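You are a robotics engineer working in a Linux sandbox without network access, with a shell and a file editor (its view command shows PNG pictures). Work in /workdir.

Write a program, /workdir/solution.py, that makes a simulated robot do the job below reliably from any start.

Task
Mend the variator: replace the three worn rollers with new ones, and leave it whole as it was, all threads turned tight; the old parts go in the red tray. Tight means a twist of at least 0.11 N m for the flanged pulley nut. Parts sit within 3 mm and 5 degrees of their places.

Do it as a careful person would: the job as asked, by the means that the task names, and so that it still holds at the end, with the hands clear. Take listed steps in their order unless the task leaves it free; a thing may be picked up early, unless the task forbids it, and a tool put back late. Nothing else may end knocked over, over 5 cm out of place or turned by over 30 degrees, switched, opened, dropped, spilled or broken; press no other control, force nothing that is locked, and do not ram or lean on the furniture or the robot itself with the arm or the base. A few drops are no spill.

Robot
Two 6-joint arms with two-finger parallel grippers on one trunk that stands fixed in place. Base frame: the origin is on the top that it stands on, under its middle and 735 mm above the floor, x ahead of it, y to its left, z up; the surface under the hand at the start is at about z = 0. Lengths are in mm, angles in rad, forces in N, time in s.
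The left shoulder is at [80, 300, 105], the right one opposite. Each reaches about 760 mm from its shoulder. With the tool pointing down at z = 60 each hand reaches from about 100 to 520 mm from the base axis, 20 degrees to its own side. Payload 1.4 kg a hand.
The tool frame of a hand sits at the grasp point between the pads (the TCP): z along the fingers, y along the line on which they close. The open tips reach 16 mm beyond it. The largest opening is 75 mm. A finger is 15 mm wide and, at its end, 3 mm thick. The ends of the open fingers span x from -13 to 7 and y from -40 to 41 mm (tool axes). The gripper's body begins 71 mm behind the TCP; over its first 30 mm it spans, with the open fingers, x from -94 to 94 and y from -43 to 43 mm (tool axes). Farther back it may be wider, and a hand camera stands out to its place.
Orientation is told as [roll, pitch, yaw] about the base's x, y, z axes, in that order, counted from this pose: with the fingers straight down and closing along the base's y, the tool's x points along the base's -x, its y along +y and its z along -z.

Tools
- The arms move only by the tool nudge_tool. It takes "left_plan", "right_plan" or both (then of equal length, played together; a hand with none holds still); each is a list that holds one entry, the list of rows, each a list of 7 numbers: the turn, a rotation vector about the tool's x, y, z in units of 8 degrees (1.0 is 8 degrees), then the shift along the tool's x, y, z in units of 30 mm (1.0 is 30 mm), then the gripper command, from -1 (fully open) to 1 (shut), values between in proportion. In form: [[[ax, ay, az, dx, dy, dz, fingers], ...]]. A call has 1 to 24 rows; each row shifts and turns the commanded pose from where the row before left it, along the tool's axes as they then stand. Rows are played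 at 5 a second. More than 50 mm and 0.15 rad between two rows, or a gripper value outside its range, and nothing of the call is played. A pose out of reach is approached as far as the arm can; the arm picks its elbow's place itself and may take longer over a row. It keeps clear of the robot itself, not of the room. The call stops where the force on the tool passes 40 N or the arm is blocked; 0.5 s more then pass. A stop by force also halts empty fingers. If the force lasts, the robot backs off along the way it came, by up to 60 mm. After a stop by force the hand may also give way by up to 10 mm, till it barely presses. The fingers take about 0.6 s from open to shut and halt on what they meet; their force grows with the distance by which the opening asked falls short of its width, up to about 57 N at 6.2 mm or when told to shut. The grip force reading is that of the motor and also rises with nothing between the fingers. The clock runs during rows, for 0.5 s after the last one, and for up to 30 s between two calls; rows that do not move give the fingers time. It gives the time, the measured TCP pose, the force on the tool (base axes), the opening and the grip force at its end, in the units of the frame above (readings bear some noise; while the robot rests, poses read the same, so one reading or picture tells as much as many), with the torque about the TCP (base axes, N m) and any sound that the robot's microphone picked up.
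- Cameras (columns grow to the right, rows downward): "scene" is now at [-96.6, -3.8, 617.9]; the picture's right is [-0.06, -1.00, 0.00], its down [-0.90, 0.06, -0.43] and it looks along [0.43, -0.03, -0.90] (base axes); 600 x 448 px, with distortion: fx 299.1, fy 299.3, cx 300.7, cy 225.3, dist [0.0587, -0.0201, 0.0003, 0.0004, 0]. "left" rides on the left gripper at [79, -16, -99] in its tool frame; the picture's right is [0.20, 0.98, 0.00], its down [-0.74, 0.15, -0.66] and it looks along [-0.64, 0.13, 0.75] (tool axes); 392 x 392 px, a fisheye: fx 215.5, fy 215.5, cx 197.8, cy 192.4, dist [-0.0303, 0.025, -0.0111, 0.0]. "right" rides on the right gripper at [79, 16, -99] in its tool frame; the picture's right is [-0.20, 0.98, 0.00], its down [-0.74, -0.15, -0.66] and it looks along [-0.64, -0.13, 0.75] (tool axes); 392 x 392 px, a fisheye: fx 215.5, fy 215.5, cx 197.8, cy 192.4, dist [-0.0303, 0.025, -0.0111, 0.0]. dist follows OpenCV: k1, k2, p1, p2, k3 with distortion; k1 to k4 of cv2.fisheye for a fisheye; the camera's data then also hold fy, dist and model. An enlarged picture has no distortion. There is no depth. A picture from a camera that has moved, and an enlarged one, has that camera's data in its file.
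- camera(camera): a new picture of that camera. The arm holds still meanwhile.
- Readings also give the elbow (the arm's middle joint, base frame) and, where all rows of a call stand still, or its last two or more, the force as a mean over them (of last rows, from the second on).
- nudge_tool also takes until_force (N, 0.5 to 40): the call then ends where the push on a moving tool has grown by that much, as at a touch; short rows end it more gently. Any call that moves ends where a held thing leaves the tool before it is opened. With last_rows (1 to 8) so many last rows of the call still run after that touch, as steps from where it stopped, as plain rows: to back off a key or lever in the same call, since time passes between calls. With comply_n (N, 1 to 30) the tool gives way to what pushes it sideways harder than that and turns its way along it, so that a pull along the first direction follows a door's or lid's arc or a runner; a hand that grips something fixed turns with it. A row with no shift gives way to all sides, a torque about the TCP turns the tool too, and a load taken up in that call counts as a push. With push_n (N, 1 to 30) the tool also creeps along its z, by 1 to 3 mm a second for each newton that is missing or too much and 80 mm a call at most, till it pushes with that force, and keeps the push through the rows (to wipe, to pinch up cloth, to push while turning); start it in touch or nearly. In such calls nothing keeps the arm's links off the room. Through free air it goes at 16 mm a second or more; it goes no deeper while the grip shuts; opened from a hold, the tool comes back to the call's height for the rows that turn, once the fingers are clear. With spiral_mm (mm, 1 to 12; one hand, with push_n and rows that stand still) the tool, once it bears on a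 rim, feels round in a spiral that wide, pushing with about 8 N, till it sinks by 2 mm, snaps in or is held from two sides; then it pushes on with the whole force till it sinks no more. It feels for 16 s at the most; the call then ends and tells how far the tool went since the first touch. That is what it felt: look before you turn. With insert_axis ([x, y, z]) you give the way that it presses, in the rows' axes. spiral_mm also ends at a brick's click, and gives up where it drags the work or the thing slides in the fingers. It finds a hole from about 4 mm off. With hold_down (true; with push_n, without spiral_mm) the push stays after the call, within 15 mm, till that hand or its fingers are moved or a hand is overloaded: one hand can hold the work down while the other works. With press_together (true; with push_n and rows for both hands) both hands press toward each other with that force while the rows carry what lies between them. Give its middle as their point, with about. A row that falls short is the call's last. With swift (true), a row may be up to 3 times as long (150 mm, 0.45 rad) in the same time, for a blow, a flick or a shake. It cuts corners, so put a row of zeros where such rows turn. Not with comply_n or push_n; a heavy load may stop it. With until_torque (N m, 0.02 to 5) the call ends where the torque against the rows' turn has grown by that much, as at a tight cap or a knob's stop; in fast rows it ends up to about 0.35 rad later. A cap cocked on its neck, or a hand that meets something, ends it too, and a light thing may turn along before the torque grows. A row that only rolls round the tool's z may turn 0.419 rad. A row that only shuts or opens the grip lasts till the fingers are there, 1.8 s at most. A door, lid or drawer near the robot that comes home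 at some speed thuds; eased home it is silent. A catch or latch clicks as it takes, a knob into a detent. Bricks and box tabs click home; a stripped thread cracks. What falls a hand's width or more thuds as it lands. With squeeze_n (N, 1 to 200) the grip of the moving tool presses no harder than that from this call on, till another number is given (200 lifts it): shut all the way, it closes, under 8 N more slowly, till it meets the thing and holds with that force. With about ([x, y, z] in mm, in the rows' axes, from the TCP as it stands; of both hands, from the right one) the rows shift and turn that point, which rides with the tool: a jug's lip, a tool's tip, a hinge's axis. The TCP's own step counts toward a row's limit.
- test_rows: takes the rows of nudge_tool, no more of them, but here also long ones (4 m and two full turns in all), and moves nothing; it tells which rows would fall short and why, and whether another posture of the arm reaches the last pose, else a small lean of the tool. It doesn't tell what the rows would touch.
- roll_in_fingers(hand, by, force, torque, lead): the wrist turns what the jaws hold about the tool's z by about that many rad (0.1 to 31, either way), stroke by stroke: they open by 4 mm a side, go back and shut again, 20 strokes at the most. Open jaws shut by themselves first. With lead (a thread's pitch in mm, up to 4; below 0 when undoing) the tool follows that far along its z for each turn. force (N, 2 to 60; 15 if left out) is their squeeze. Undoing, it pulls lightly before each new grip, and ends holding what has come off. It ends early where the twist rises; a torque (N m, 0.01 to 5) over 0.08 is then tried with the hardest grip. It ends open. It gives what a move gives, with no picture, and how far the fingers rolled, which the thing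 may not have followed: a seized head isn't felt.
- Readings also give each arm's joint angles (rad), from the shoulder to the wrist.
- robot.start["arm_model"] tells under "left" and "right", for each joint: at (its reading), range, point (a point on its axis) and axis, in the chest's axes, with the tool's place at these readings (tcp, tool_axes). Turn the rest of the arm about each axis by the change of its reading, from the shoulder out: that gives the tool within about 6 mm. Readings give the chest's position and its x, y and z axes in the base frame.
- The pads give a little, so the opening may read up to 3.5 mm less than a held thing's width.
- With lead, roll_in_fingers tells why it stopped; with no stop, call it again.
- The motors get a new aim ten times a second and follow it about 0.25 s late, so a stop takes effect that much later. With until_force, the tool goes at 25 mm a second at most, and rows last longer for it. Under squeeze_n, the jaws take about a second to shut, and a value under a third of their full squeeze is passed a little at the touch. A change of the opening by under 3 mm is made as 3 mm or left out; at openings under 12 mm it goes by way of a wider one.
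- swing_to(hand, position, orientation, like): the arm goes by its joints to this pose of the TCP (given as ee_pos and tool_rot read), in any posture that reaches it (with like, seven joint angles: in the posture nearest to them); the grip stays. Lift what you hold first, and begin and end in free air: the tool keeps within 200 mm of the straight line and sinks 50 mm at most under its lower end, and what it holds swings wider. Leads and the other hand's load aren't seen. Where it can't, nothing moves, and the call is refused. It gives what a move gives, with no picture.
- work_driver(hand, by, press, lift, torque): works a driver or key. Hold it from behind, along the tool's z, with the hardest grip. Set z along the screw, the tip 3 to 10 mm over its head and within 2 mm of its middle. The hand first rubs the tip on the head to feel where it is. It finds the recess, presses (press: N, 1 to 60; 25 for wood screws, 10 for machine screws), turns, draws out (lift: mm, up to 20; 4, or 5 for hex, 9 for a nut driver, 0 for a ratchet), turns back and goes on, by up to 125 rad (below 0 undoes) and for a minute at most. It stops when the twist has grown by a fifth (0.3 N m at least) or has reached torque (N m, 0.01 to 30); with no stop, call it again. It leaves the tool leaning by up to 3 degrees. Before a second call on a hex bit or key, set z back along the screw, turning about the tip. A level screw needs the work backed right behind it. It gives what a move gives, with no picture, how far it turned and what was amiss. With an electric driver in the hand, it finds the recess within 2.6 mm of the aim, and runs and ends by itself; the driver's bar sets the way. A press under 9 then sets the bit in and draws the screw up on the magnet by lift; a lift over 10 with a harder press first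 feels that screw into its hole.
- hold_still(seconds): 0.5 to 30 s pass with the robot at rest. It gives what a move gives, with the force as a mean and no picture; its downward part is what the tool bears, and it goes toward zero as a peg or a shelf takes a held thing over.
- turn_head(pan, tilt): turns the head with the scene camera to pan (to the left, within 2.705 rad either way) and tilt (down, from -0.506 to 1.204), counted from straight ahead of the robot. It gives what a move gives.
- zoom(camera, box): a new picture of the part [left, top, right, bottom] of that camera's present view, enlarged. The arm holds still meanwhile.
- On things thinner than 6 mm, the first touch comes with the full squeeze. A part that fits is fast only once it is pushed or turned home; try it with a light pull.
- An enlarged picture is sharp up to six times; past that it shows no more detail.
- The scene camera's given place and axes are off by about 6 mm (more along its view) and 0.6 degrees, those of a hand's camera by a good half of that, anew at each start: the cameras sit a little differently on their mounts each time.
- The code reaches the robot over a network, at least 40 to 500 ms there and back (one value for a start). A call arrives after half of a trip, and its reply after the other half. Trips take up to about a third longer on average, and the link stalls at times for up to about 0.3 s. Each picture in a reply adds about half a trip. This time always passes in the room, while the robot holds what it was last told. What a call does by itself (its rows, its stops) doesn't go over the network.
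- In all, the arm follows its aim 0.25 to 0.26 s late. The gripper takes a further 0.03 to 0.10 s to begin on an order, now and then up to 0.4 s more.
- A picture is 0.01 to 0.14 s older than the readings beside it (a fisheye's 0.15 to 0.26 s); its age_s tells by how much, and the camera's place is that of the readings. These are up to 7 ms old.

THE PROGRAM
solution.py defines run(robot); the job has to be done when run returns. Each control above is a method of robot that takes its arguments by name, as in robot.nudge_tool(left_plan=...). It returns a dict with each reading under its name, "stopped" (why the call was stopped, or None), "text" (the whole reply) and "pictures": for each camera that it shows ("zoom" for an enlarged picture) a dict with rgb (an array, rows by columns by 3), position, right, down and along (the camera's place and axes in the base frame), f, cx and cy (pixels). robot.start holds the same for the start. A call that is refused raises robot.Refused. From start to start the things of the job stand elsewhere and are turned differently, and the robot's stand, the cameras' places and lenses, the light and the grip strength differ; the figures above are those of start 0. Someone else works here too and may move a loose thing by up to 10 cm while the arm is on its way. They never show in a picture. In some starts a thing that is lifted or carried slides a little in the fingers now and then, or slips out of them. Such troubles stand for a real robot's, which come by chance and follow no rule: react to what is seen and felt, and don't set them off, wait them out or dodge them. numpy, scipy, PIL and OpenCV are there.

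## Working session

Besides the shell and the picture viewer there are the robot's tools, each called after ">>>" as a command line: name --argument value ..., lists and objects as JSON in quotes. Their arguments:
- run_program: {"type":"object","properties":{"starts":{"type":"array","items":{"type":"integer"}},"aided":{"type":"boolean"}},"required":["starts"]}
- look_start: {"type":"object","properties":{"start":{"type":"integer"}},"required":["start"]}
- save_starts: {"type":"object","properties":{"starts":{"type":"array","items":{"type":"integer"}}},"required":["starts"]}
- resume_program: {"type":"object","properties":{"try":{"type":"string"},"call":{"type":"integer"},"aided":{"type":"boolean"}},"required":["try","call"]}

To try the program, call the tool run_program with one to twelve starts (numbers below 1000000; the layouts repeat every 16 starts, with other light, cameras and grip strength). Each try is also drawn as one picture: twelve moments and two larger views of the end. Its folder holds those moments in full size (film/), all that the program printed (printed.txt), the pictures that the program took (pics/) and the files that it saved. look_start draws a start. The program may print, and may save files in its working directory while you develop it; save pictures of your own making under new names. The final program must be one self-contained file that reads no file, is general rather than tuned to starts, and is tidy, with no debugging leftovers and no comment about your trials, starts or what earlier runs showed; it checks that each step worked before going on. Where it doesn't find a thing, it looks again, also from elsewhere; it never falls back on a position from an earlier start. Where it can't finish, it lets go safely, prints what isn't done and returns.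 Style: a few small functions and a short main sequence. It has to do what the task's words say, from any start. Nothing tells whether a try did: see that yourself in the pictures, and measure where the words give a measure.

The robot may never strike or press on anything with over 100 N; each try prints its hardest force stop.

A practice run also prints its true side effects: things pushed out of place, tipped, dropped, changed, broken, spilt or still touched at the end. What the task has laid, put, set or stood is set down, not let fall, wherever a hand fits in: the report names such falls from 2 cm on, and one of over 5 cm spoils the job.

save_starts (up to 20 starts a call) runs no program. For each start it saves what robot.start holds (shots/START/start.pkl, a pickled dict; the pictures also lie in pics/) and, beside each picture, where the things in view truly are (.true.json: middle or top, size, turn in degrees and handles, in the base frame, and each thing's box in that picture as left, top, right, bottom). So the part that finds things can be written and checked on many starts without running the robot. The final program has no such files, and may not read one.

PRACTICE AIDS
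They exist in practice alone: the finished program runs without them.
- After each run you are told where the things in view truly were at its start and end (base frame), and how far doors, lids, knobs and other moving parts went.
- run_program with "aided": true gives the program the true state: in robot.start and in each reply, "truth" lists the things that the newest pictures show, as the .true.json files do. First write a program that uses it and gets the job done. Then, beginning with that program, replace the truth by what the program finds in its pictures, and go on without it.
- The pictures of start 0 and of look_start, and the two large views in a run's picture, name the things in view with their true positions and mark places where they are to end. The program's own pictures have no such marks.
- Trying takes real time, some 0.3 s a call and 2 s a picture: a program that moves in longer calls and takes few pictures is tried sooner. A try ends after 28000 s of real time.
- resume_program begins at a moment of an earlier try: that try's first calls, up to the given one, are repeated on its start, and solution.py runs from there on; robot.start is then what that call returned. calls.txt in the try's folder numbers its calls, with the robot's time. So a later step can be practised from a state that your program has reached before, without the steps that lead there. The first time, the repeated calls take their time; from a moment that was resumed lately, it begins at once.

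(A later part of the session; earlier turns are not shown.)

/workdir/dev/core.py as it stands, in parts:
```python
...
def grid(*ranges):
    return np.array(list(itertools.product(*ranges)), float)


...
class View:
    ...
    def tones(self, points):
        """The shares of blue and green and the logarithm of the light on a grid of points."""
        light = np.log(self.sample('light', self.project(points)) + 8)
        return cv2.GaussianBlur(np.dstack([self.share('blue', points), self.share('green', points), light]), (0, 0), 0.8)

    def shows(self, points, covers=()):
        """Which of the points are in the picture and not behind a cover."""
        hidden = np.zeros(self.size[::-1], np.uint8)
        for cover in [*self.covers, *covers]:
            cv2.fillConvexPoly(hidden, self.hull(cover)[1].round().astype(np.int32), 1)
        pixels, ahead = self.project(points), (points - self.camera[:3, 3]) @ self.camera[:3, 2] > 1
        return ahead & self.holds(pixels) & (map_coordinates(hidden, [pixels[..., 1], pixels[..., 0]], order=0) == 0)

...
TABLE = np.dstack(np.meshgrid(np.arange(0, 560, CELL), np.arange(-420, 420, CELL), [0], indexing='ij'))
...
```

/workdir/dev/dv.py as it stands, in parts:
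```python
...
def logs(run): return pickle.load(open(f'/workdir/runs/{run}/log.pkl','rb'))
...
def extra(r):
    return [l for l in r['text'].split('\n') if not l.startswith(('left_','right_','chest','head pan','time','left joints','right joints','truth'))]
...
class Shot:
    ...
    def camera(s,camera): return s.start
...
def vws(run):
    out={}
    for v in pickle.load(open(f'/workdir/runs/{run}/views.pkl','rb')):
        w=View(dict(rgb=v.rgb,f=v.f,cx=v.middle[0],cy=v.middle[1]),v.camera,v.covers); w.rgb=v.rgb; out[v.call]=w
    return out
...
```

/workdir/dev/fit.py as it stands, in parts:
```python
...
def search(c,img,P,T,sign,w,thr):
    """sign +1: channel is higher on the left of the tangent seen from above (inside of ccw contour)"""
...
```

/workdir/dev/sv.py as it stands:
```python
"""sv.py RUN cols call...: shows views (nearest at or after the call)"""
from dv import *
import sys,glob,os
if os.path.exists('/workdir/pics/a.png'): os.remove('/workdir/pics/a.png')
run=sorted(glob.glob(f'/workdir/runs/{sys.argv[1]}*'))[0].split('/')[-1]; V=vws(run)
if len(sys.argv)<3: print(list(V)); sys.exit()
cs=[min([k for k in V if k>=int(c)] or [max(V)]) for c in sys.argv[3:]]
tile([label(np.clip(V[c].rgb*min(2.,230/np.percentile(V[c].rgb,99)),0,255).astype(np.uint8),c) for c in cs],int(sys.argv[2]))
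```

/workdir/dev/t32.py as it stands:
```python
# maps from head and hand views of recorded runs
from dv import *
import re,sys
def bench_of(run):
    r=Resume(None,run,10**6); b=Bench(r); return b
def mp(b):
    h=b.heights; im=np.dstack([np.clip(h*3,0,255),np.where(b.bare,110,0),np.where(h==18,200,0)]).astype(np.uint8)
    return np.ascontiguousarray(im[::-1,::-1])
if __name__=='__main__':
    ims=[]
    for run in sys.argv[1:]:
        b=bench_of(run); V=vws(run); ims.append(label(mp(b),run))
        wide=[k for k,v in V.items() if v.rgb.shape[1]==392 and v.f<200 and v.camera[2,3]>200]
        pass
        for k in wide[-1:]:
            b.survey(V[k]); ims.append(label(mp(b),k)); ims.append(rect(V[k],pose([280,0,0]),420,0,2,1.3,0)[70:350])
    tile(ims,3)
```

>>> run_program --starts '[6,8,10,11,15,25]' --aided true

```text
start 6: the program ran to its end; ended at 949 s after 488 calls; force stops 0; side effects: none; picture: runs/021_start6/film.png
truly, at the start (base frame, mm): finned sheave middle [275.0, -20.0, 33.0], turned -90.0 degrees; sliding sheave middle [275.0, -20.0, 67.0], turned -90.0 degrees; green roller middle [271.0, 204.0, 20.0], turned 161.0 degrees; green roller middle [149.0, -58.0, 10.0], turned 112.0 degrees; green roller middle [219.0, 204.0, 20.0], turned 92.0 degrees; dark ramp plate middle [274.0, -20.0, 89.0], turned -90.0 degrees; flanged pulley nut middle [275.0, -20.0, 108.0], turned -90.0 degrees; red tray top [269.0, -204.0, 4.0], turned -115.0 degrees; red plug boot middle [362.0, 310.0, 40.0], turned 0.0 degrees; new spark plug middle [360.0, 260.0, 39.0], turned -90.0 degrees; tall head nut middle [370.0, 360.0, 32.0], turned -90.0 degrees; tall head nut middle [325.0, 360.0, 32.0], turned -90.0 degrees; tall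 head nut middle [370.0, 410.0, 32.0], turned -90.0 degrees; thick head washer middle [285.0, 310.0, 27.0], turned -90.0 degrees; thick head washer middle [285.0, 260.0, 27.0], turned -90.0 degrees; wooden peg board middle [300.0, 335.0, 15.0], turned -90.0 degrees
truly, at the end (base frame, mm): finned sheave middle [275.0, -20.0, 33.0], turned -89.0 degrees; sliding sheave middle [275.0, -20.0, 67.0], turned -89.0 degrees; green roller middle [249.0, -6.0, 70.0], turned 151.0 degrees; green roller middle [300.0, -5.0, 70.0], turned -148.0 degrees; dark ramp plate middle [275.0, -20.0, 89.0], turned -88.0 degrees; flanged pulley nut middle [275.0, -20.0, 108.0], turned 173.0 degrees; worn roller middle [310.0, -199.0, 14.0], turned -157.0 degrees; worn roller middle [269.0, -202.0, 14.0], turned 27.0 degrees; worn roller middle [295.0, -241.0, 14.0], turned 17.0 degrees; red tray top [269.0, -204.0, 4.0], turned -115.0 degrees; red plug boot middle [362.0, 310.0, 40.0], turned 0.0 degrees; new spark plug middle [360.0, 260.0, 39.0], turned -90.0 degrees; tall head nut middle [370.0, 360.0, 32.0], turned -90.0 degrees; tall head nut middle [325.0, 360.0, 32.0], turned -90.0 degrees; tall head nut middle [370.0, 410.0, 32.0], turned -90.0 degrees; thick head washer middle [285.0, 310.0, 27.0], turned -90.0 degrees
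The variator is mended.

start 8: the program ran to its end; ended at 995 s after 487 calls; force stops 0; side effects: none; picture: runs/021_start8/film.png
truly, at the start (base frame, mm): finned sheave middle [275.0, -120.0, 33.0], turned -90.0 degrees; sliding sheave middle [275.0, -120.0, 67.0], turned -90.0 degrees; green roller middle [141.0, -72.0, 10.0], turned 62.0 degrees; green roller middle [114.0, 107.0, 10.0], turned 85.0 degrees; green roller middle [380.0, 7.0, 10.0], turned -154.0 degrees; dark ramp plate middle [274.0, -120.0, 89.0], turned -90.0 degrees; flanged pulley nut middle [275.0, -120.0, 108.0], turned -90.0 degrees; red tray top [302.0, -310.0, 4.0], turned -116.0 degrees; tall head nut middle [370.0, 310.0, 32.0], turned -90.0 degrees; tall head nut middle [370.0, 260.0, 32.0], turned -90.0 degrees; tall head nut middle [325.0, 310.0, 32.0], turned -90.0 degrees; tall head nut middle [325.0, 260.0, 32.0], turned -90.0 degrees; red plug boot middle [362.0, 210.0, 40.0], turned 0.0 degrees; thick head washer middle [285.0, 310.0, 27.0], turned -90.0 degrees; thick head washer middle [285.0, 260.0, 27.0], turned -90.0 degrees; red tray middle [302.0, -310.0, 14.0], turned -116.0 degrees
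truly, at the end (base frame, mm): finned sheave middle [275.0, -120.0, 33.0], turned -89.0 degrees; sliding sheave middle [275.0, -120.0, 67.0], turned -89.0 degrees; green roller middle [275.0, -150.0, 70.0], turned 91.0 degrees; green roller middle [250.0, -106.0, 70.0], turned -29.0 degrees; dark ramp plate middle [274.0, -120.0, 89.0], turned -88.0 degrees; flanged pulley nut middle [275.0, -120.0, 108.0], turned -20.0 degrees; worn roller middle [288.0, -272.0, 14.0], turned 7.0 degrees; worn roller middle [291.0, -310.0, 14.0], turned -4.0 degrees; worn roller middle [324.0, -346.0, 14.0], turned -11.0 degrees; red tray top [302.0, -310.0, 4.0], turned -116.0 degrees; tall head nut middle [370.0, 310.0, 32.0], turned -90.0 degrees; tall head nut middle [370.0, 260.0, 32.0], turned -90.0 degrees; tall head nut middle [325.0, 310.0, 32.0], turned -90.0 degrees; tall head nut middle [325.0, 260.0, 32.0], turned -90.0 degrees; red plug boot middle [362.0, 210.0, 40.0], turned 0.0 degrees; thick head washer middle [285.0, 310.0, 27.0], turned -90.0 degrees
  return _methods._mean(a, axis=axis, dtype=dtype,
  ret = ret.dtype.type(ret / rcount)
The variator is mended.

start 10: the program ran to its end; ended at 1122 s after 506 calls; force stops 0; side effects: none; picture: runs/021_start10/film.png
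truly, at the start (base frame, mm): finned sheave middle [275.0, 30.0, 33.0], turned -90.0 degrees; sliding sheave middle [275.0, 30.0, 67.0], turned -90.0 degrees; green roller middle [158.0, 59.0, 10.0], turned 0.0 degrees; green roller middle [145.0, -33.0, 10.0], turned -20.0 degrees; green roller middle [151.0, 107.0, 10.0], turned 2.0 degrees; dark ramp plate middle [274.0, 30.0, 89.0], turned -90.0 degrees; flanged pulley nut middle [275.0, 30.0, 108.0], turned -90.0 degrees; red tray top [245.0, -122.0, 4.0], turned -97.0 degrees; new spark plug middle [360.0, 310.0, 39.0], turned -90.0 degrees; red plug boot middle [362.0, 360.0, 40.0], turned 0.0 degrees; thick head washer middle [285.0, 310.0, 27.0], turned -90.0 degrees; tall head nut middle [370.0, 410.0, 32.0], turned -90.0 degrees; thick head washer middle [285.0, 360.0, 27.0], turned -90.0 degrees; tall head nut middle [325.0, 410.0, 32.0], turned -90.0 degrees; wooden peg board middle [300.0, 385.0, 15.0], turned -90.0 degrees; thick head washer middle [285.0, 410.0, 27.0], turned -90.0 degrees
truly, at the end (base frame, mm): finned sheave middle [275.0, 30.0, 33.0], turned -90.0 degrees; sliding sheave middle [275.0, 30.0, 67.0], turned -91.0 degrees; dark ramp plate middle [274.0, 30.0, 89.0], turned -91.0 degrees; flanged pulley nut middle [275.0, 30.0, 108.0], turned 64.0 degrees; worn roller middle [225.0, -131.0, 14.0], turned -135.0 degrees; worn roller middle [266.0, -101.0, 14.0], turned 2.0 degrees; worn roller middle [276.0, -143.0, 14.0], turned 36.0 degrees; red tray top [245.0, -122.0, 4.0], turned -97.0 degrees; new spark plug middle [360.0, 310.0, 39.0], turned -90.0 degrees; red plug boot middle [362.0, 360.0, 40.0], turned 0.0 degrees; thick head washer middle [285.0, 310.0, 27.0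], turned -90.0 degrees; tall head nut middle [370.0, 410.0, 32.0], turned -90.0 degrees; thick head washer middle [285.0, 360.0, 27.0], turned -90.0 degrees; tall head nut middle [325.0, 410.0, 32.0], turned -90.0 degrees; wooden peg board middle [300.0, 385.0, 15.0], turned -90.0 degrees; thick head washer middle [285.0, 410.0, 27.0], turned -90.0 degrees
The variator is mended.

start 11: the program ran to its end; ended at 493 s after 254 calls; force stops 0; side effects: none; picture: runs/021_start11/film.png
truly, at the start (base frame, mm): finned sheave middle [275.0, -20.0, 33.0], turned -90.0 degrees; sliding sheave middle [275.0, -20.0, 67.0], turned -90.0 degrees; green roller middle [146.0, -40.0, 10.0], turned 50.0 degrees; green roller middle [368.0, 55.0, 10.0], turned -156.0 degrees; green roller middle [93.0, 138.0, 10.0], turned -99.0 degrees; dark ramp plate middle [274.0, -20.0, 89.0], turned -90.0 degrees; flanged pulley nut middle [275.0, -20.0, 108.0], turned -90.0 degrees; red tray top [210.0, -217.0, 4.0], turned -108.0 degrees; red plug boot middle [362.0, 310.0, 40.0], turned 0.0 degrees; new spark plug middle [360.0, 260.0, 39.0], turned -90.0 degrees; tall head nut middle [370.0, 360.0, 32.0], turned -90.0 degrees; tall head nut middle [325.0, 360.0, 32.0], turned -90.0 degrees; thick head washer middle [285.0, 310.0, 27.0], turned -90.0 degrees; tall head nut middle [370.0, 410.0, 32.0], turned -90.0 degrees; thick head washer middle [285.0, 260.0, 27.0], turned -90.0 degrees; wooden peg board middle [300.0, 335.0, 15.0], turned -90.0 degrees
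truly, at the end (base frame, mm): finned sheave middle [275.0, -20.0, 33.0], turned -90.0 degrees; steel boss middle [275.0, -20.0, 65.0], turned -90.0 degrees; sliding sheave middle [275.0, -20.0, 67.0], turned -90.0 degrees; green roller middle [146.0, -40.0, 10.0], turned 50.0 degrees; green roller middle [301.0, -35.0, 70.0], turned -30.0 degrees; green roller middle [368.0, 55.0, 10.0], turned -156.0 degrees; green roller middle [275.0, 10.0, 70.0], turned 90.0 degrees; green roller middle [93.0, 138.0, 10.0], turned -99.0 degrees; green roller middle [249.0, -35.0, 70.0], turned -150.0 degrees; dark ramp plate middle [112.0, -116.0, 12.0], turned 8.0 degrees; flanged pulley nut middle [248.0, -334.0, 7.0], turned -101.0 degrees; worn roller middle [275.0, -49.0, 70.0], turned -90.0 degrees; worn roller middle [235.0, -218.0, 14.0], turned 26.0 degrees; red tray top [210.0, -217.0, 4.0], turned -108.0 degrees; red tray middle [210.0, -217.0, 14.0], turned -108.0 degrees; black fin damper middle [235.0, 260.0, 16.0], turned -90.0 degrees
A try failed: the right hand did not get where it should.
A try failed: the right camera does not show the worn roller where it should be.
A try failed: the left hand did not get where it should.
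A try failed: the left hand did not get where it should.
A try failed: the left hand did not get where it should.
A try failed: the left hand did not get where it should.
A try failed: the left hand did not get where it should.
Stopped: too many tries failed. Not done: lay the worn rollers in the tray, put the new rollers in, put the ramp plate on, screw the nut tight.

start 15: the program ran to its end; ended at 983 s after 493 calls; force stops 0; side effects: none; picture: runs/021_start15/film.png
truly, at the start (base frame, mm): finned sheave middle [275.0, 30.0, 33.0], turned -90.0 degrees; sliding sheave middle [275.0, 30.0, 67.0], turned -90.0 degrees; green roller middle [414.0, 60.0, 10.0], turned 117.0 degrees; green roller middle [156.0, 48.0, 10.0], turned 31.0 degrees; green roller middle [65.0, 124.0, 10.0], turned 110.0 degrees; dark ramp plate middle [274.0, 30.0, 89.0], turned -90.0 degrees; flanged pulley nut middle [275.0, 30.0, 108.0], turned -90.0 degrees; red tray top [266.0, -150.0, 4.0], turned -118.0 degrees; new spark plug middle [360.0, 310.0, 39.0], turned -90.0 degrees; red plug boot middle [362.0, 360.0, 40.0], turned 0.0 degrees; thick head washer middle [285.0, 310.0, 27.0], turned -90.0 degrees; tall head nut middle [370.0, 410.0, 32.0], turned -90.0 degrees; thick head washer middle [285.0, 360.0, 27.0], turned -90.0 degrees; tall head nut middle [325.0, 410.0, 32.0], turned -90.0 degrees; wooden peg board middle [300.0, 385.0, 15.0], turned -90.0 degrees; thick head washer middle [285.0, 410.0, 27.0], turned -90.0 degrees
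truly, at the end (base frame, mm): finned sheave middle [275.0, 30.0, 33.0], turned -90.0 degrees; sliding sheave middle [275.0, 30.0, 67.0], turned -89.0 degrees; green roller middle [301.0, 45.0, 70.0], turned -149.0 degrees; dark ramp plate middle [275.0, 30.0, 89.0], turned -89.0 degrees; flanged pulley nut middle [275.0, 30.0, 108.0], turned 65.0 degrees; worn roller middle [282.0, -187.0, 14.0], turned -153.0 degrees; worn roller middle [261.0, -148.0, 14.0], turned 38.0 degrees; worn roller middle [309.0, -147.0, 14.0], turned 32.0 degrees; red tray top [266.0, -150.0, 4.0], turned -118.0 degrees; new spark plug middle [360.0, 310.0, 39.0], turned -90.0 degrees; red plug boot middle [362.0, 360.0, 40.0], turned 0.0 degrees; tall head nut middle [370.0, 410.0, 32.0], turned -90.0 degrees; thick head washer middle [285.0, 310.0, 27.0], turned -90.0 degrees; thick head washer middle [285.0, 360.0, 27.0], turned -90.0 degrees; tall head nut middle [325.0, 410.0, 32.0], turned -90.0 degrees; wooden peg board middle [300.0, 385.0, 15.0], turned -90.0 degrees
The variator is mended.

start 25: the program ran to its end; ended at 1059 s after 552 calls; force stops 0; side effects: none; picture: runs/021_start25/film.png
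truly, at the start (base frame, mm): finned sheave middle [225.0, 30.0, 33.0], turned -90.0 degrees; sliding sheave middle [225.0, 30.0, 67.0], turned -90.0 degrees; green roller middle [320.0, 115.0, 10.0], turned 18.0 degrees; green roller middle [253.0, 269.0, 8.0], turned 23.0 degrees; green roller middle [75.0, 16.0, 10.0], turned -168.0 degrees; dark ramp plate middle [224.0, 30.0, 89.0], turned -90.0 degrees; flanged pulley nut middle [225.0, 30.0, 108.0], turned -90.0 degrees; red tray top [281.0, -165.0, 4.0], turned -117.0 degrees; new spark plug middle [310.0, 310.0, 39.0], turned -90.0 degrees; red plug boot middle [312.0, 360.0, 40.0], turned 0.0 degrees; tall head nut middle [320.0, 410.0, 32.0], turned -90.0 degrees; thick head washer middle [235.0, 310.0, 27.0], turned -90.0 degrees; tall head nut middle [275.0, 410.0, 32.0], turned -90.0 degrees; thick head washer middle [235.0, 360.0, 27.0], turned -90.0 degrees; tall head nut middle [320.0, 460.0, 32.0], turned -90.0 degrees; wooden peg board middle [250.0, 385.0, 15.0], turned -90.0 degrees
truly, at the end (base frame, mm): finned sheave middle [225.0, 30.0, 33.0], turned -90.0 degrees; sliding sheave middle [225.0, 30.0, 67.0], turned -91.0 degrees; green roller middle [200.0, 46.0, 70.0], turned -31.0 degrees; green roller middle [225.0, 0.0, 70.0], turned 88.0 degrees; dark ramp plate middle [225.0, 30.0, 89.0], turned -92.0 degrees; flanged pulley nut middle [225.0, 30.0, 108.0], turned 61.0 degrees; worn roller middle [279.0, -137.0, 14.0], turned -143.0 degrees; worn roller middle [304.0, -171.0, 14.0], turned 28.0 degrees; worn roller middle [252.0, -169.0, 14.0], turned 34.0 degrees; red tray top [281.0, -165.0, 4.0], turned -117.0 degrees; new spark plug middle [310.0, 310.0, 39.0], turned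 -90.0 degrees; red plug boot middle [312.0, 360.0, 40.0], turned 0.0 degrees; tall head nut middle [320.0, 410.0, 32.0], turned -90.0 degrees; thick head washer middle [235.0, 310.0, 27.0], turned -90.0 degrees; tall head nut middle [275.0, 410.0, 32.0], turned -90.0 degrees; thick head washer middle [235.0, 360.0, 27.0], turned -90.0 degrees
The variator is mended.
```

```bash
cd /workdir; grep -v "    go \|sight #" runs/021_start11/dbg.txt | awk '/> take_out_worn/{f=1} f' | grep -v "> free_h\|> read_ch\|> ways_in" | head -130 | cut -c1-190
```

```text
> take_out_worn_rollers #157
  = {'new': [0, 2, 4], 'worn': [1, 3, 5], 'none': []} posts -60.0 grey 0.05
      #159 t338 r tip[ 397.7 -296.5  105.5] rpy[ 0.4  1.5 -0.2] F[-2.  0. -0.] Tz0.06 w21.6  1  
> enter_channel #159
      #160 t342 r tip[299.8  -4.6 107.5] rpy[ 0.1 -0.6 30. ] F[0. 0. 1.] Tz0.02 w21.6  17  
      #162 t345 r tip[295.7 -10.8  90.5] rpy[-0.3  0.7 29.9] F[2. 3. 0.] Tz-0.04 w21.6  8  
      #163 t348 r tip[295.3 -10.5  92.6] rpy[-0.2  0.1 29.9] F[3. 2. 1.] Tz0.01 w21.6  10  
      #165 t351 r tip[295.7  -9.4  86.8] rpy[-0.2  0.  30.1] F[1. 2. 1.] Tz0.04 w21.6  7  
      #166 t354 r tip[295.8  -9.2  74.9] rpy[-0.2  0.1 30. ] F[1. 1. 0.] Tz0.0 w21.6  11  
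      #167 t355 r tip[295.2  -9.2  70.7] rpy[-0.3  0.1 30.2] F[1. 1. 0.] Tz0.0 w21.6  3  
    lower True miss [ 0.44  0.02  1.32  0.35  0.09 -0.13]
  enter_channel = True
      #168 t356 r tip[295.7  -9.   70.7] rpy[-0.2 -0.  30.3] F[2. 2. 1.] Tz-0.01 w14.1  1 {'squeeze_n': 40} 
> leave_channel #168
      #169 t357 r tip[296.4  -8.6  88.7] rpy[-0.1 -0.3 30.3] F[ 0. -1. -2.] Tz-0.02 w14.1  4  
      #170 t359 r tip[301.4  -4.9 102.8] rpy[-0.2 -0.1 30.1] F[0. 1. 1.] Tz-0.01 w14.1  4  
> lay_in_tray #170
> look_down #170
      #171 t362 r tip[ 239.1 -217.5  138.5] rpy[-0.4 -0.1 25.5] F[1. 1. 2.] Tz-0.02 w14.1  14  
      #173 t365 r tip[ 226.1 -223.    53.5] rpy[-0.5  0.2 25. ] F[-1.  1.  2.] Tz-0.04 w14.1  7  
      #174 t368 r tip[ 226.4 -222.    16.6] rpy[-0.5  0.5 24.7] F[-0. -0.  1.] Tz-0.03 w14.1  11  
      #175 t369 r tip[ 226.3 -221.7   15.2] rpy[-0.6  0.3 24.8] F[1. 1. 0.] Tz0.04 w26.1  1  
      #176 t370 r tip[ 227.8 -221.5   55.5] rpy[-0.5 -0.1 24.8] F[-0.  0. -1.] Tz0.01 w26.1  4  
      #177 t374 r tip[ 395.5 -296.   105. ] rpy[0.4 1.9 0. ] F[0. 0. 1.] Tz0.01 w26.1  13  
> take_out_worn_rollers #178
  = {'new': [0, 2, 4], 'worn': [3, 5], 'none': [1]} posts -60.0 grey 0.05
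      #180 t376 r tip[ 395.5 -296.   103.9] rpy[ 0.4  2.  -0.2] F[ 0. -1.  1.] Tz0.02 w21.9  1  
> enter_channel #180
      #181 t382 r tip[257.9 -42.6 137.7] rpy[  0.   -0.4 131. ] F[-1. -3. -2.] Tz-0.05 w21.9  24  
      #182 t384 r tip[239.1  -5.3 103.3] rpy[ -0.1  -0.3 150. ] F[1. 2. 1.] Tz-0.05 w21.9  7  
      #184 t387 r tip[245.6  -9.9  94.9] rpy[  0.2  -0.4 150.1] F[2. 3. 1.] Tz0.01 w21.9  8  
      #186 t389 r tip[244.4  -9.   88.2] rpy[ -0.1  -0.4 150.1] F[0. 2. 1.] Tz0.04 w21.9  7  
      #187 t392 r tip[244.7  -9.6  71.4] rpy[ -0.4  -0.4 149.9] F[1. 2. 1.] Tz-0.02 w21.9  12  
    lower True miss [-0.11  0.48  0.57 -0.52 -0.1   0.07]
  enter_channel = True
      #188 t393 r tip[244.6  -9.7  71.4] rpy[ -0.5  -0.3 149.8] F[0. 0. 0.] Tz-0.02 w14.1  1 {'squeeze_n': 40} 
> leave_channel #188
      #189 t395 r tip[245.   -9.6  87.5] rpy[ -0.2  -0.3 149.7] F[-1. -2. -2.] Tz-0.01 w14.1  4  
      #190 t396 r tip[240.1  -6.8 103.5] rpy[ -0.2  -0.3 149.7] F[-1. -4. -2.] Tz0.01 w14.1  4  
> lay_in_tray #190
> look_down #190
      #191 t402 r tip[ 224.  -197.   137.7] rpy[-0.3  0.2 32.1] F[1. 1. 1.] Tz0.03 w14.1  24  
      #193 t405 r tip[ 176.9 -228.1   53.9] rpy[-0.4  0.1 31.4] F[-0. -0.  0.] Tz0.01 w14.1  8  
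      #194 t406 r tip[ 176.2 -228.3   46.7] rpy[-0.4  0.1 31.4] F[0. 0. 1.] Tz-0.02 w14.1  11  
      #195 t407 r tip[ 176.2 -228.3   46.7] rpy[-0.4  0.1 31.4] F[-0. -0.  1.] Tz-0.04 w14.1  10  
      #196 t407 r tip[ 176.2 -228.3   46.7] rpy[-0.4  0.1 31.4] F[-1.  0.  1.] Tz0.01 w14.1  10  
      #197 t408 r tip[ 176.2 -228.3   46.6] rpy[-0.4  0.1 31.4] F[-0.  0.  2.] Tz0.02 w14.1  10  
   !! go the right hand did not get where it should
!!! take_out_worn_rollers Mishap('the right hand did not get where it should') 
> set_aside #197
    spot worn roller #198 met 0.89 at [ 179.8 -227.4   39.9] z [ 0.52 -0.85  0.01] yaw 31.3 shift [ 3.3  0.8 -5.3 -0.3 -0.  -0. ]
    held [-3.54 -1.05 22.72] z [ 0.   -1.   -0.01]
> look_down #199
      #200 t412 r tip[150.1   9.4 139. ] rpy[-0.6 -0.1 74.6] F[-1. -2. -2.] Tz-0.03 w14.1  15  
    spot worn roller #202 met 0.89 at [152.2  12.6 132.2] z [ 0.96 -0.26  0.01] yaw 74.7 shift [ 0.1  0.1 -0.1  0.3  0.1  0.1]
    held [-3.64 -1.08 22.85] z [-0. -1. -0.]
      #204 t416 r tip[152.7   8.8  41.9] rpy[-0.  -0.4 73.1] F[0. 0. 1.] Tz0.04 w14.1  8  
      #205 t418 r tip[154.4   8.8  24.2] rpy[-0.   0.3 72.8] F[-0. -0.  0.] Tz0.02 w14.1  8  
      #206 t420 r tip[154.3   9.7  16.4] rpy[ 0.1  0.1 72.9] F[-0. -0.  0.] Tz-0.01 w14.1  7  
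    lower True miss [-0.41 -0.83 -0.53  0.1  -0.15 -0.03]
      #207 t421 r tip[153.6   9.6  15. ] rpy[ 0.1  0.1 72.9] F[ 1. -0.  1.] Tz-0.01 w28.2  1  
      #208 t423 r tip[153.9   9.3  43.7] rpy[ 0.1  0.  72.9] F[-1. -1. -1.] Tz0.02 w28.2  5  
      #209 t428 r tip[ 397.1 -294.2  107.1] rpy[0.3 1.3 0.2] F[-0.  1.  1.] Tz-0.03 w28.2  22  
> take_out_worn_rollers #210
  = {'new': [0, 2, 4], 'worn': [5], 'none': [1, 3]} posts -59.6 grey 0.05
> seek worn roller #211
> inspect worn roller #211
> look_down #211
      #212 t433 r tip[155.   12.  138.4] rpy[ 0.5 -0.1 72.5] F[ 0. -3. -3.] Tz0.02 w28.2  19  
    spots worn roller #213 [[412, 2, 12], [154, 12, 12], [34, 188, 12], [78, 186, 12], [108, -122, 12]]
    spots worn roller #214 [[154, 12, 12]]
    identify worn roller #214 at [154.  12.  12.] -> [154.5  10.4  11.6] z [-0.96  0.29  0.02]
  inspect = [154.52  10.42  11.63] z [-0.96  0.29  0.02] yaw -106.6
  seek = [154.52  10.42  11.63] z [-0.96  0.29  0.02] yaw -106.6
> pick worn roller #214
> grips worn roller #214
  = 202 [('r', 14.4, [0.0, 0.0, 73.0]), ('r', 14.4, [0.0, 0.0, -107.0]), ('r', 14.4, [0.0, 6.0, 73.0])]
      #216 t436 r tip[155.   12.1 138.4] rpy[ 0.5 -0.1 72.5] F[ 0. -2. -2.] Tz-0.04 w28.2  1  
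      #217 t438 r tip[156.1   8.9  53.6] rpy[ 0.1 -0.1 73.5] F[-0. -3. -0.] Tz-0.01 w28.2  7  
    spot worn roller #218 met 0.00 None
!!! take_out_worn_rollers Mishap('the right camera does not show the worn roller where it should be') 
      #219 t443 r tip[ 396.8 -295.5  107.5] rpy[-0.3  1.4 -0.1] F[-0.  0.  1.] Tz0.03 w28.2  21  
> take_out_worn_rollers #220
  = {'new': [0, 2, 4], 'worn': [5], 'none': [1, 3]} posts -59.6 grey 0.05
> seek worn roller #221
> inspect worn roller #221
> look_down #221
      #222 t448 r tip[157.5  12.7 140.2] rpy[-0.2 -0.3 72.6] F[-0. -3. -2.] Tz-0.04 w28.2  19  
    spots worn roller #223 [[414, 14, 12], [34, 188, 12], [76, 186, 12], [108, -120, 12]]
    spots worn roller #224 []
    identify worn roller #224 at [156.  12.  12.] None
> inspect worn roller #224
> look_down #224
      #225 t452 r tip[353.4  16.6 140.2] rpy[  0.7 -11.3  42. ] F[-3. -3. -2.] Tz0.04 w28.2  13  
    spots worn roller #226 [[416, 308, 12], [472, 224, 12], [416, -20, 12], [426, 174, 12], [410, -82, 12]]
    spots worn roller #227 [[416, -16, 12], [418, 18, 12], [420, 50, 12]]
    identify worn roller #227 at [418.  18.  12.] None
    identify worn roller #227 at [416. -16.  12.] None
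    identify worn roller #227 at [414.  14.  12.] None
> inspect worn roller #227
      #228 t458 r tip[ 394.5 -295.   102.5] rpy[ 0.4  1.7 -0.3] F[-1. -1.  0.] Tz-0.02 w28.2  16  
      #229 t462 l tip[269.3 -27.2 142.3] rpy[ -0.3  -6.9 -56.8] F[-1.  3. -1.] Tz0.0 w75.0  18  
      #232 t466 l tip[271.1 -22.4 139.3] rpy[-3.  -1.  11.4] F[ 1. -1.  2.] Tz0.02 w75.0  15  
      #234 t472 l tip[271.3 -24.1 143. ] rpy[   3.    -1.1 -125.5] F[ 0. -1. -1.] Tz0.04 w75.0  23  
> look_down #235
      #236 t476 l tip[  5.2 111.7 137.4] rpy[   0.3   -0.7 -107.3] F[ 0.  1. -0.] Tz0.0 w75.0  19  
    spots worn roller #237 [[156, 24, 12], [42, 182, 12], [134, -10, 12], [66, 78, 12], [78, 160, 12]]
    spots worn roller #238 [[42, 182, 12], [80, 162, 12], [106, 160, 12], [46, 154, 12], [78, 188, 12]]
    identify worn roller #238 at [ 42. 182.  12.] None
    identify worn roller #238 at [ 34. 188.  12.] None
      #239 t478 l tip[  5.1 111.6 137.5] rpy[   0.3   -0.7 -107.3] F[ 0.  1. -1.] Tz-0.01 w75.0  24  
      #240 t479 l tip[  5.5 111.  137.1] rpy[   0.3   -0.8 -107.2] F[ 1.  1. -0.] Tz0.01 w75.0  3  
!!! take_out_worn_rollers Mishap('the left hand did not get where it should') 
      #241 t480 l tip[  5.5 111.  137.1] rpy[   0.3   -0.8 -107.2] F[ 1.  1. -1.] Tz-0.02 w75.0  24  
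      #242 t481 l tip[  5.5 111.  137.1] rpy[   0.3   -0.8 -107.2] F[-0.  2.  0.] Tz0.0 w75.0  3  
!!! free_hands Mishap('the left hand did not get where it should') 
      #243 t482 l tip[  5.5 111.  137.1] rpy[   0.3   -0.8 -107.2] F[1. 1. 0.] Tz-0.06 w75.0  24  
      #244 t483 l tip[  5.5 110.9 137.1] rpy[   0.3   -0.8 -107.2] F[ 0.  1. -0.] Tz-0.03 w75.0  3  
!!! free_hands Mishap('the left hand did not get where it should') 
      #245 t484 l tip[  5.5 110.9 137.1] rpy[   0.3   -0.8 -107.2] F[1. 0. 0.] Tz0.01 w75.0  24  
      #246 t485 l tip[  5.5 110.9 137.1] rpy[   0.3   -0.8 -107.2] F[ 0.  2. -1.] Tz-0.01 w75.0  3  
!!! free_hands Mishap('the left hand did not get where it should') 
      #247 t486 l tip[  5.6 110.9 137.1] rpy[   0.3   -0.8 -107.2] F[-1. -0.  0.] Tz-0.03 w75.0  24  
      #248 t487 l tip[  5.6 110.9 137.1] rpy[   0.3   -0.8 -107.2] F[-0. -0.  0.] Tz-0.03 w75.0  3  
!!! free_hands Mishap('the left hand did not get where it should') 
      #249 t488 l tip[  5.6 110.9 137.1] rpy[   0.3   -0.8 -107.2] F[-1.  2. -1.] Tz-0.03 w75.0  24  
      #250 t489 l tip[  5.6 110.9 137.1] rpy[   0.3   -0.8 -107.2] F[0. 1. 0.] Tz0.0 w75.0  3  
!!! free_hands Mishap('the left hand did not get where it should') 
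      #251 t490 l tip[  5.6 110.8 137.1] rpy[   0.3   -0.8 -107.2] F[ 0.  0. -1.] Tz0.0 w75.0  24  
      #252 t491 l tip[  5.6 110.8 137.1] rpy[   0.3   -0.8 -107.2] F[ 0.  0. -0.] Tz-0.03 w75.0  3  
```

View /workdir/runs/021_start11/film.png

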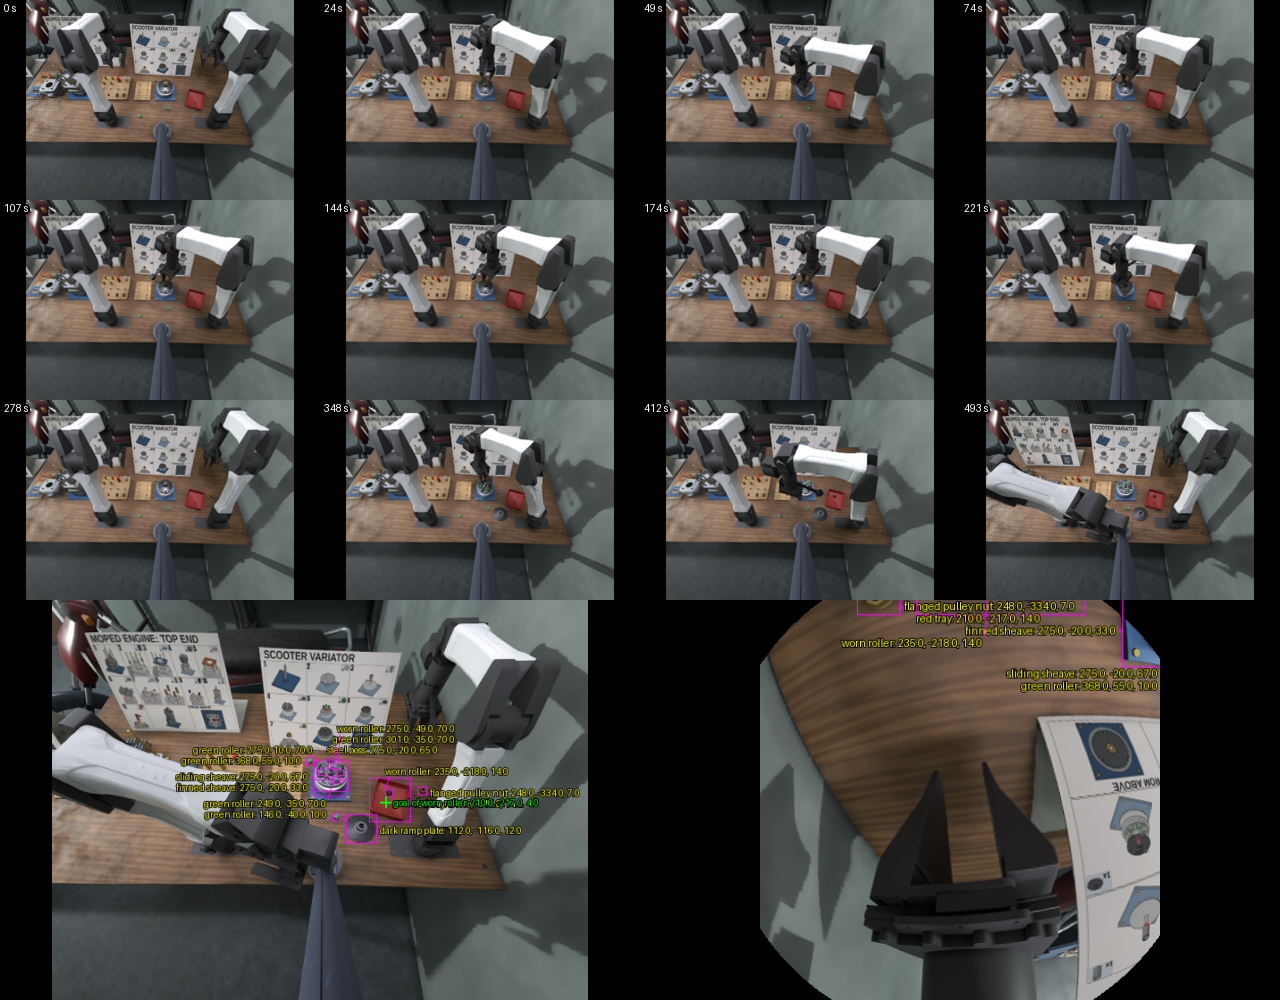

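```bash
cd /workdir/dev; python3 - <<'EOF' | cut -c1-420
from dv import *
L=logs('021_start11')
for i in (193,194,195,236,239,240):
    r=L[i][2]; print(i,r['stopped'],[e for e in extra(r)],[k for k in r if not k.startswith(('left_','right_')) and k not in('text','pictures','truth','time','stopped','chest position','chest axes','head pan, tilt')])
for i in (198,214,218,221,237):
    print(i,[(t['centre'],t['size']) for t in L[i][2].get('truth',[]) if 'worn' in t['name']])
EOF
grep -A1 "> read_channels" ../runs/021_start8/dbg.txt | grep = | cut -c1-120; python3 sv.py 021_start11 4 198 214 218 223
```

```text
193 None [] ["right joints allow a turn about the tool's z of"]
194 None ["right hand out of reach, approached as far as the arm can: row 2 (row 2: the arm would meet the robot's body; short by 7.0 mm and 0.0 rad)"] ['right hand out of reach, approached as far as the arm can', "right joints allow a turn about the tool's z of"]
195 None ["right hand out of reach, approached as far as the arm can: row 1 (row 1: the arm would meet the robot's body; short by 7.0 mm and 0.0 rad)"] ['right hand out of reach, approached as far as the arm can', "right joints allow a turn about the tool's z of"]
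236 None ["left hand out of reach, approached as far as the arm can: row 14 (row 14: the arm would meet the robot's body; short by 21.0 mm and 0.035 rad)"] ['left hand out of reach, approached as far as the arm can', "left joints allow a turn about the tool's z of"]
239 None ["left hand out of reach, approached as far as the arm can: row 2 (row 2: the arm would meet the robot's body; short by 21.0 mm and 0.0 rad)"] ['left hand out of reach, approached as far as the arm can', "left joints allow a turn about the tool's z of"]
240 None ["left hand out of reach, approached as far as the arm can: row 1 (row 1: the arm would meet the robot's body; short by 19.0 mm and 0.017 rad)"] ['left hand out of reach, approached as far as the arm can', "left joints allow a turn about the tool's z of"]
198 [([235.0, -218.0, 14.0], [20.0, 15.0, 20.0]), ([184.0, -224.0, 46.0], [20.0, 15.0, 20.0])]
214 [([160.0, 14.0, 10.0], [20.0, 15.0, 20.0])]
218 []
221 [([275.0, -49.0, 70.0], [20.0, 15.0, 20.0])]
237 [([275.0, -49.0, 70.0], [20.0, 15.0, 20.0]), ([79.0, 86.0, 10.0], [20.0, 15.0, 20.0])]
  = None posts 0.0 grey 0.06
  = {'new': [0, 2, 4], 'worn': [1, 3, 5], 'none': []} posts -60.0 grey 0.06
  = {'new': [0, 2, 4], 'worn': [1, 3, 5], 'none': []} posts -60.0 grey 0.06
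  = {'new': [0, 2, 4], 'worn': [3, 5], 'none': [1]} posts -60.0 grey 0.06
  = {'new': [0, 2, 4], 'worn': [5], 'none': [1, 3]} posts -59.6 grey 0.06
  = {'new': [0, 2, 4], 'worn': [], 'none': [1, 3, 5]} posts -60.0 grey 0.06
  = {'new': [0, 2, 4], 'worn': [], 'none': [1, 3, 5]} posts -60.0 grey 0.06
  = {'new': [0, 1, 2, 4], 'worn': [], 'none': [3, 5]} posts -60.0 grey 0.06
  = {'new': [0, 1, 2, 3, 4], 'worn': [], 'none': [5]} posts -60.0 grey 0.06
  = {'new': [0, 1, 2, 3, 4, 5], 'worn': [], 'none': []} posts -60.0 grey 0.06
  = {'new': [0, 1, 2, 3, 4, 5], 'worn': [], 'none': []} posts -60.0 grey 0.06
  = None posts -60.0 grey 0.06
```

View /workdir/pics/a.png

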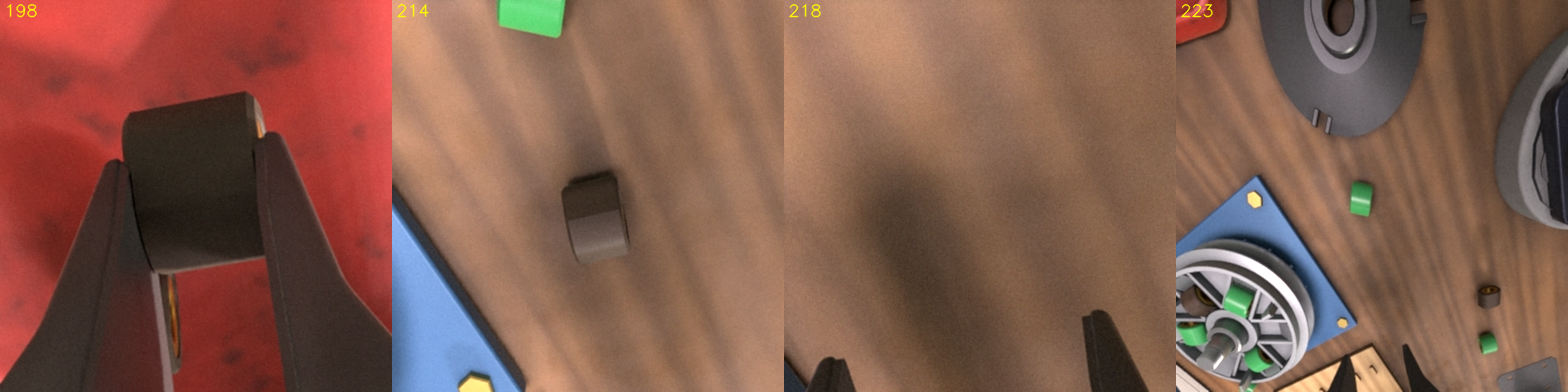

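```bash
cd /workdir/dev; cat > t33.py <<'EOF'
from dv import *
import glob,re,collections
from t32 import bench_of
C=collections.Counter(); S=collections.defaultdict(list)
for run in sorted(glob.glob('/workdir/runs/02[01]*')):
    run=run.split('/')[-1]; L=logs(run); b=bench_of(run); V=vws(run)
    for n,k,r in L:
        m=re.search(r'as far as the arm can: row \d+ \(row \d+: (.*?); short by ([\d.]+) mm and ([\d.]+)',r.get('text',''))
        if m: C[run[4:],m[1],round(float(m[2])/5)*5]+=1
    tv=[t['centre'] for t in L[0][2]['truth'] if t['name']=='finned sheave'][0]; off=(b.axis-tv)*[1,1,0]
    for k,v in V.items():
        if v.camera[2,3]<200: continue
        sh=v.shows(TABLE)&b.open
        if sh.sum()<300: continue
        wood=np.median(v.tones(TABLE)[sh],0); kind='head' if v.rgb.shape[1]==600 else 'hand'
        for t in L[k][2].get('truth',[]):
            nm={'worn roller':'worn','flanged pulley nut':'nut','dark ramp plate':'plate','green roller':'new'}.get(t['name'])
            c=np.array(t['centre'])+off
            if nm and c[2]<13.5:
                d=dict(worn=5,new=5,nut=9,plate=36)[nm]; P=c+grid(np.linspace(-d,d,9),np.linspace(-d,d,9),[0]).reshape(9,9,3)
                if v.shows(P).all(): S[nm,kind].append(np.median(v.tones(P).reshape(-1,3),0)-wood)
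        S['wood',kind].append(wood-[b.grey,0,0])
print(C)
for k,v in sorted(S.items()): print(k,len(v),*np.percentile(v,[3,50,97],axis=0).T.round(2))
EOF
python3 t33.py | cut -c1-600
```

```text
Traceback (most recent call last):
  File "/workdir/dev/t33.py", line 18, in <module>
    c=np.array(t['centre'])+off
               ~^^^^^^^^^^
KeyError: 'centre'
```

```bash
cd /workdir/dev; sed -i "s/c=np.array(t\['centre'\])+off/c=np.array(t.get('centre',[0,0,99]))+off/" t33.py; python3 t33.py | cut -c1-600
```

```text
Counter({('start11', "the arm would meet the robot's body", 20): 17, ('start11', "the arm would meet the robot's body", 5): 3, ('start11', "the arm would meet the robot's body", 10): 1, ('start25', "the arm can't take that pose from this posture", 0): 1, ('start6', 'joint 4 at its end (1 is at the shoulder)', 0): 1})
('new', 'hand') 196 [-0.2   0.6   0.68] [0.07 0.58 0.72] [-0.36  0.04  0.37]
('new', 'head') 446 [-0.17  0.59  0.7 ] [0.25 0.53 0.71] [-0.29  0.14  0.34]
('nut', 'hand') 66 [-0.33 -0.13  0.07] [0.05 0.15 0.19] [-0.46 -0.1   0.43]
('nut', 'head') 148 [-0.3  -0.25 -0.17] [0.14 0.16 0.19] [-0.64 -0.26  0.04]
('plate', 'hand') 35 [0.43 0.45 0.51] [0.01 0.02 0.03] [-0.56 -0.33 -0.14]
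('plate', 'head') 114 [0.49 0.5  0.52] [0.01 0.01 0.02] [-0.35 -0.15  0.09]
('wood', 'hand') 675 [-0.63 -0.5   0.02] [-0.07 -0.03  0.03] [3.77 4.44 4.8 ]
('wood', 'head') 379 [-0.57 -0.53 -0.5 ] [-0.05 -0.04 -0.02] [4.42 4.6  4.72]
('worn', 'hand') 4 [0.17 0.18 0.22] [0.01 0.01 0.01] [-0.59 -0.48 -0.27]
('worn', 'head') 2 [0.22 0.24 0.26] [0.   0.01 0.01] [-0.19 -0.15 -0.1 ]
```

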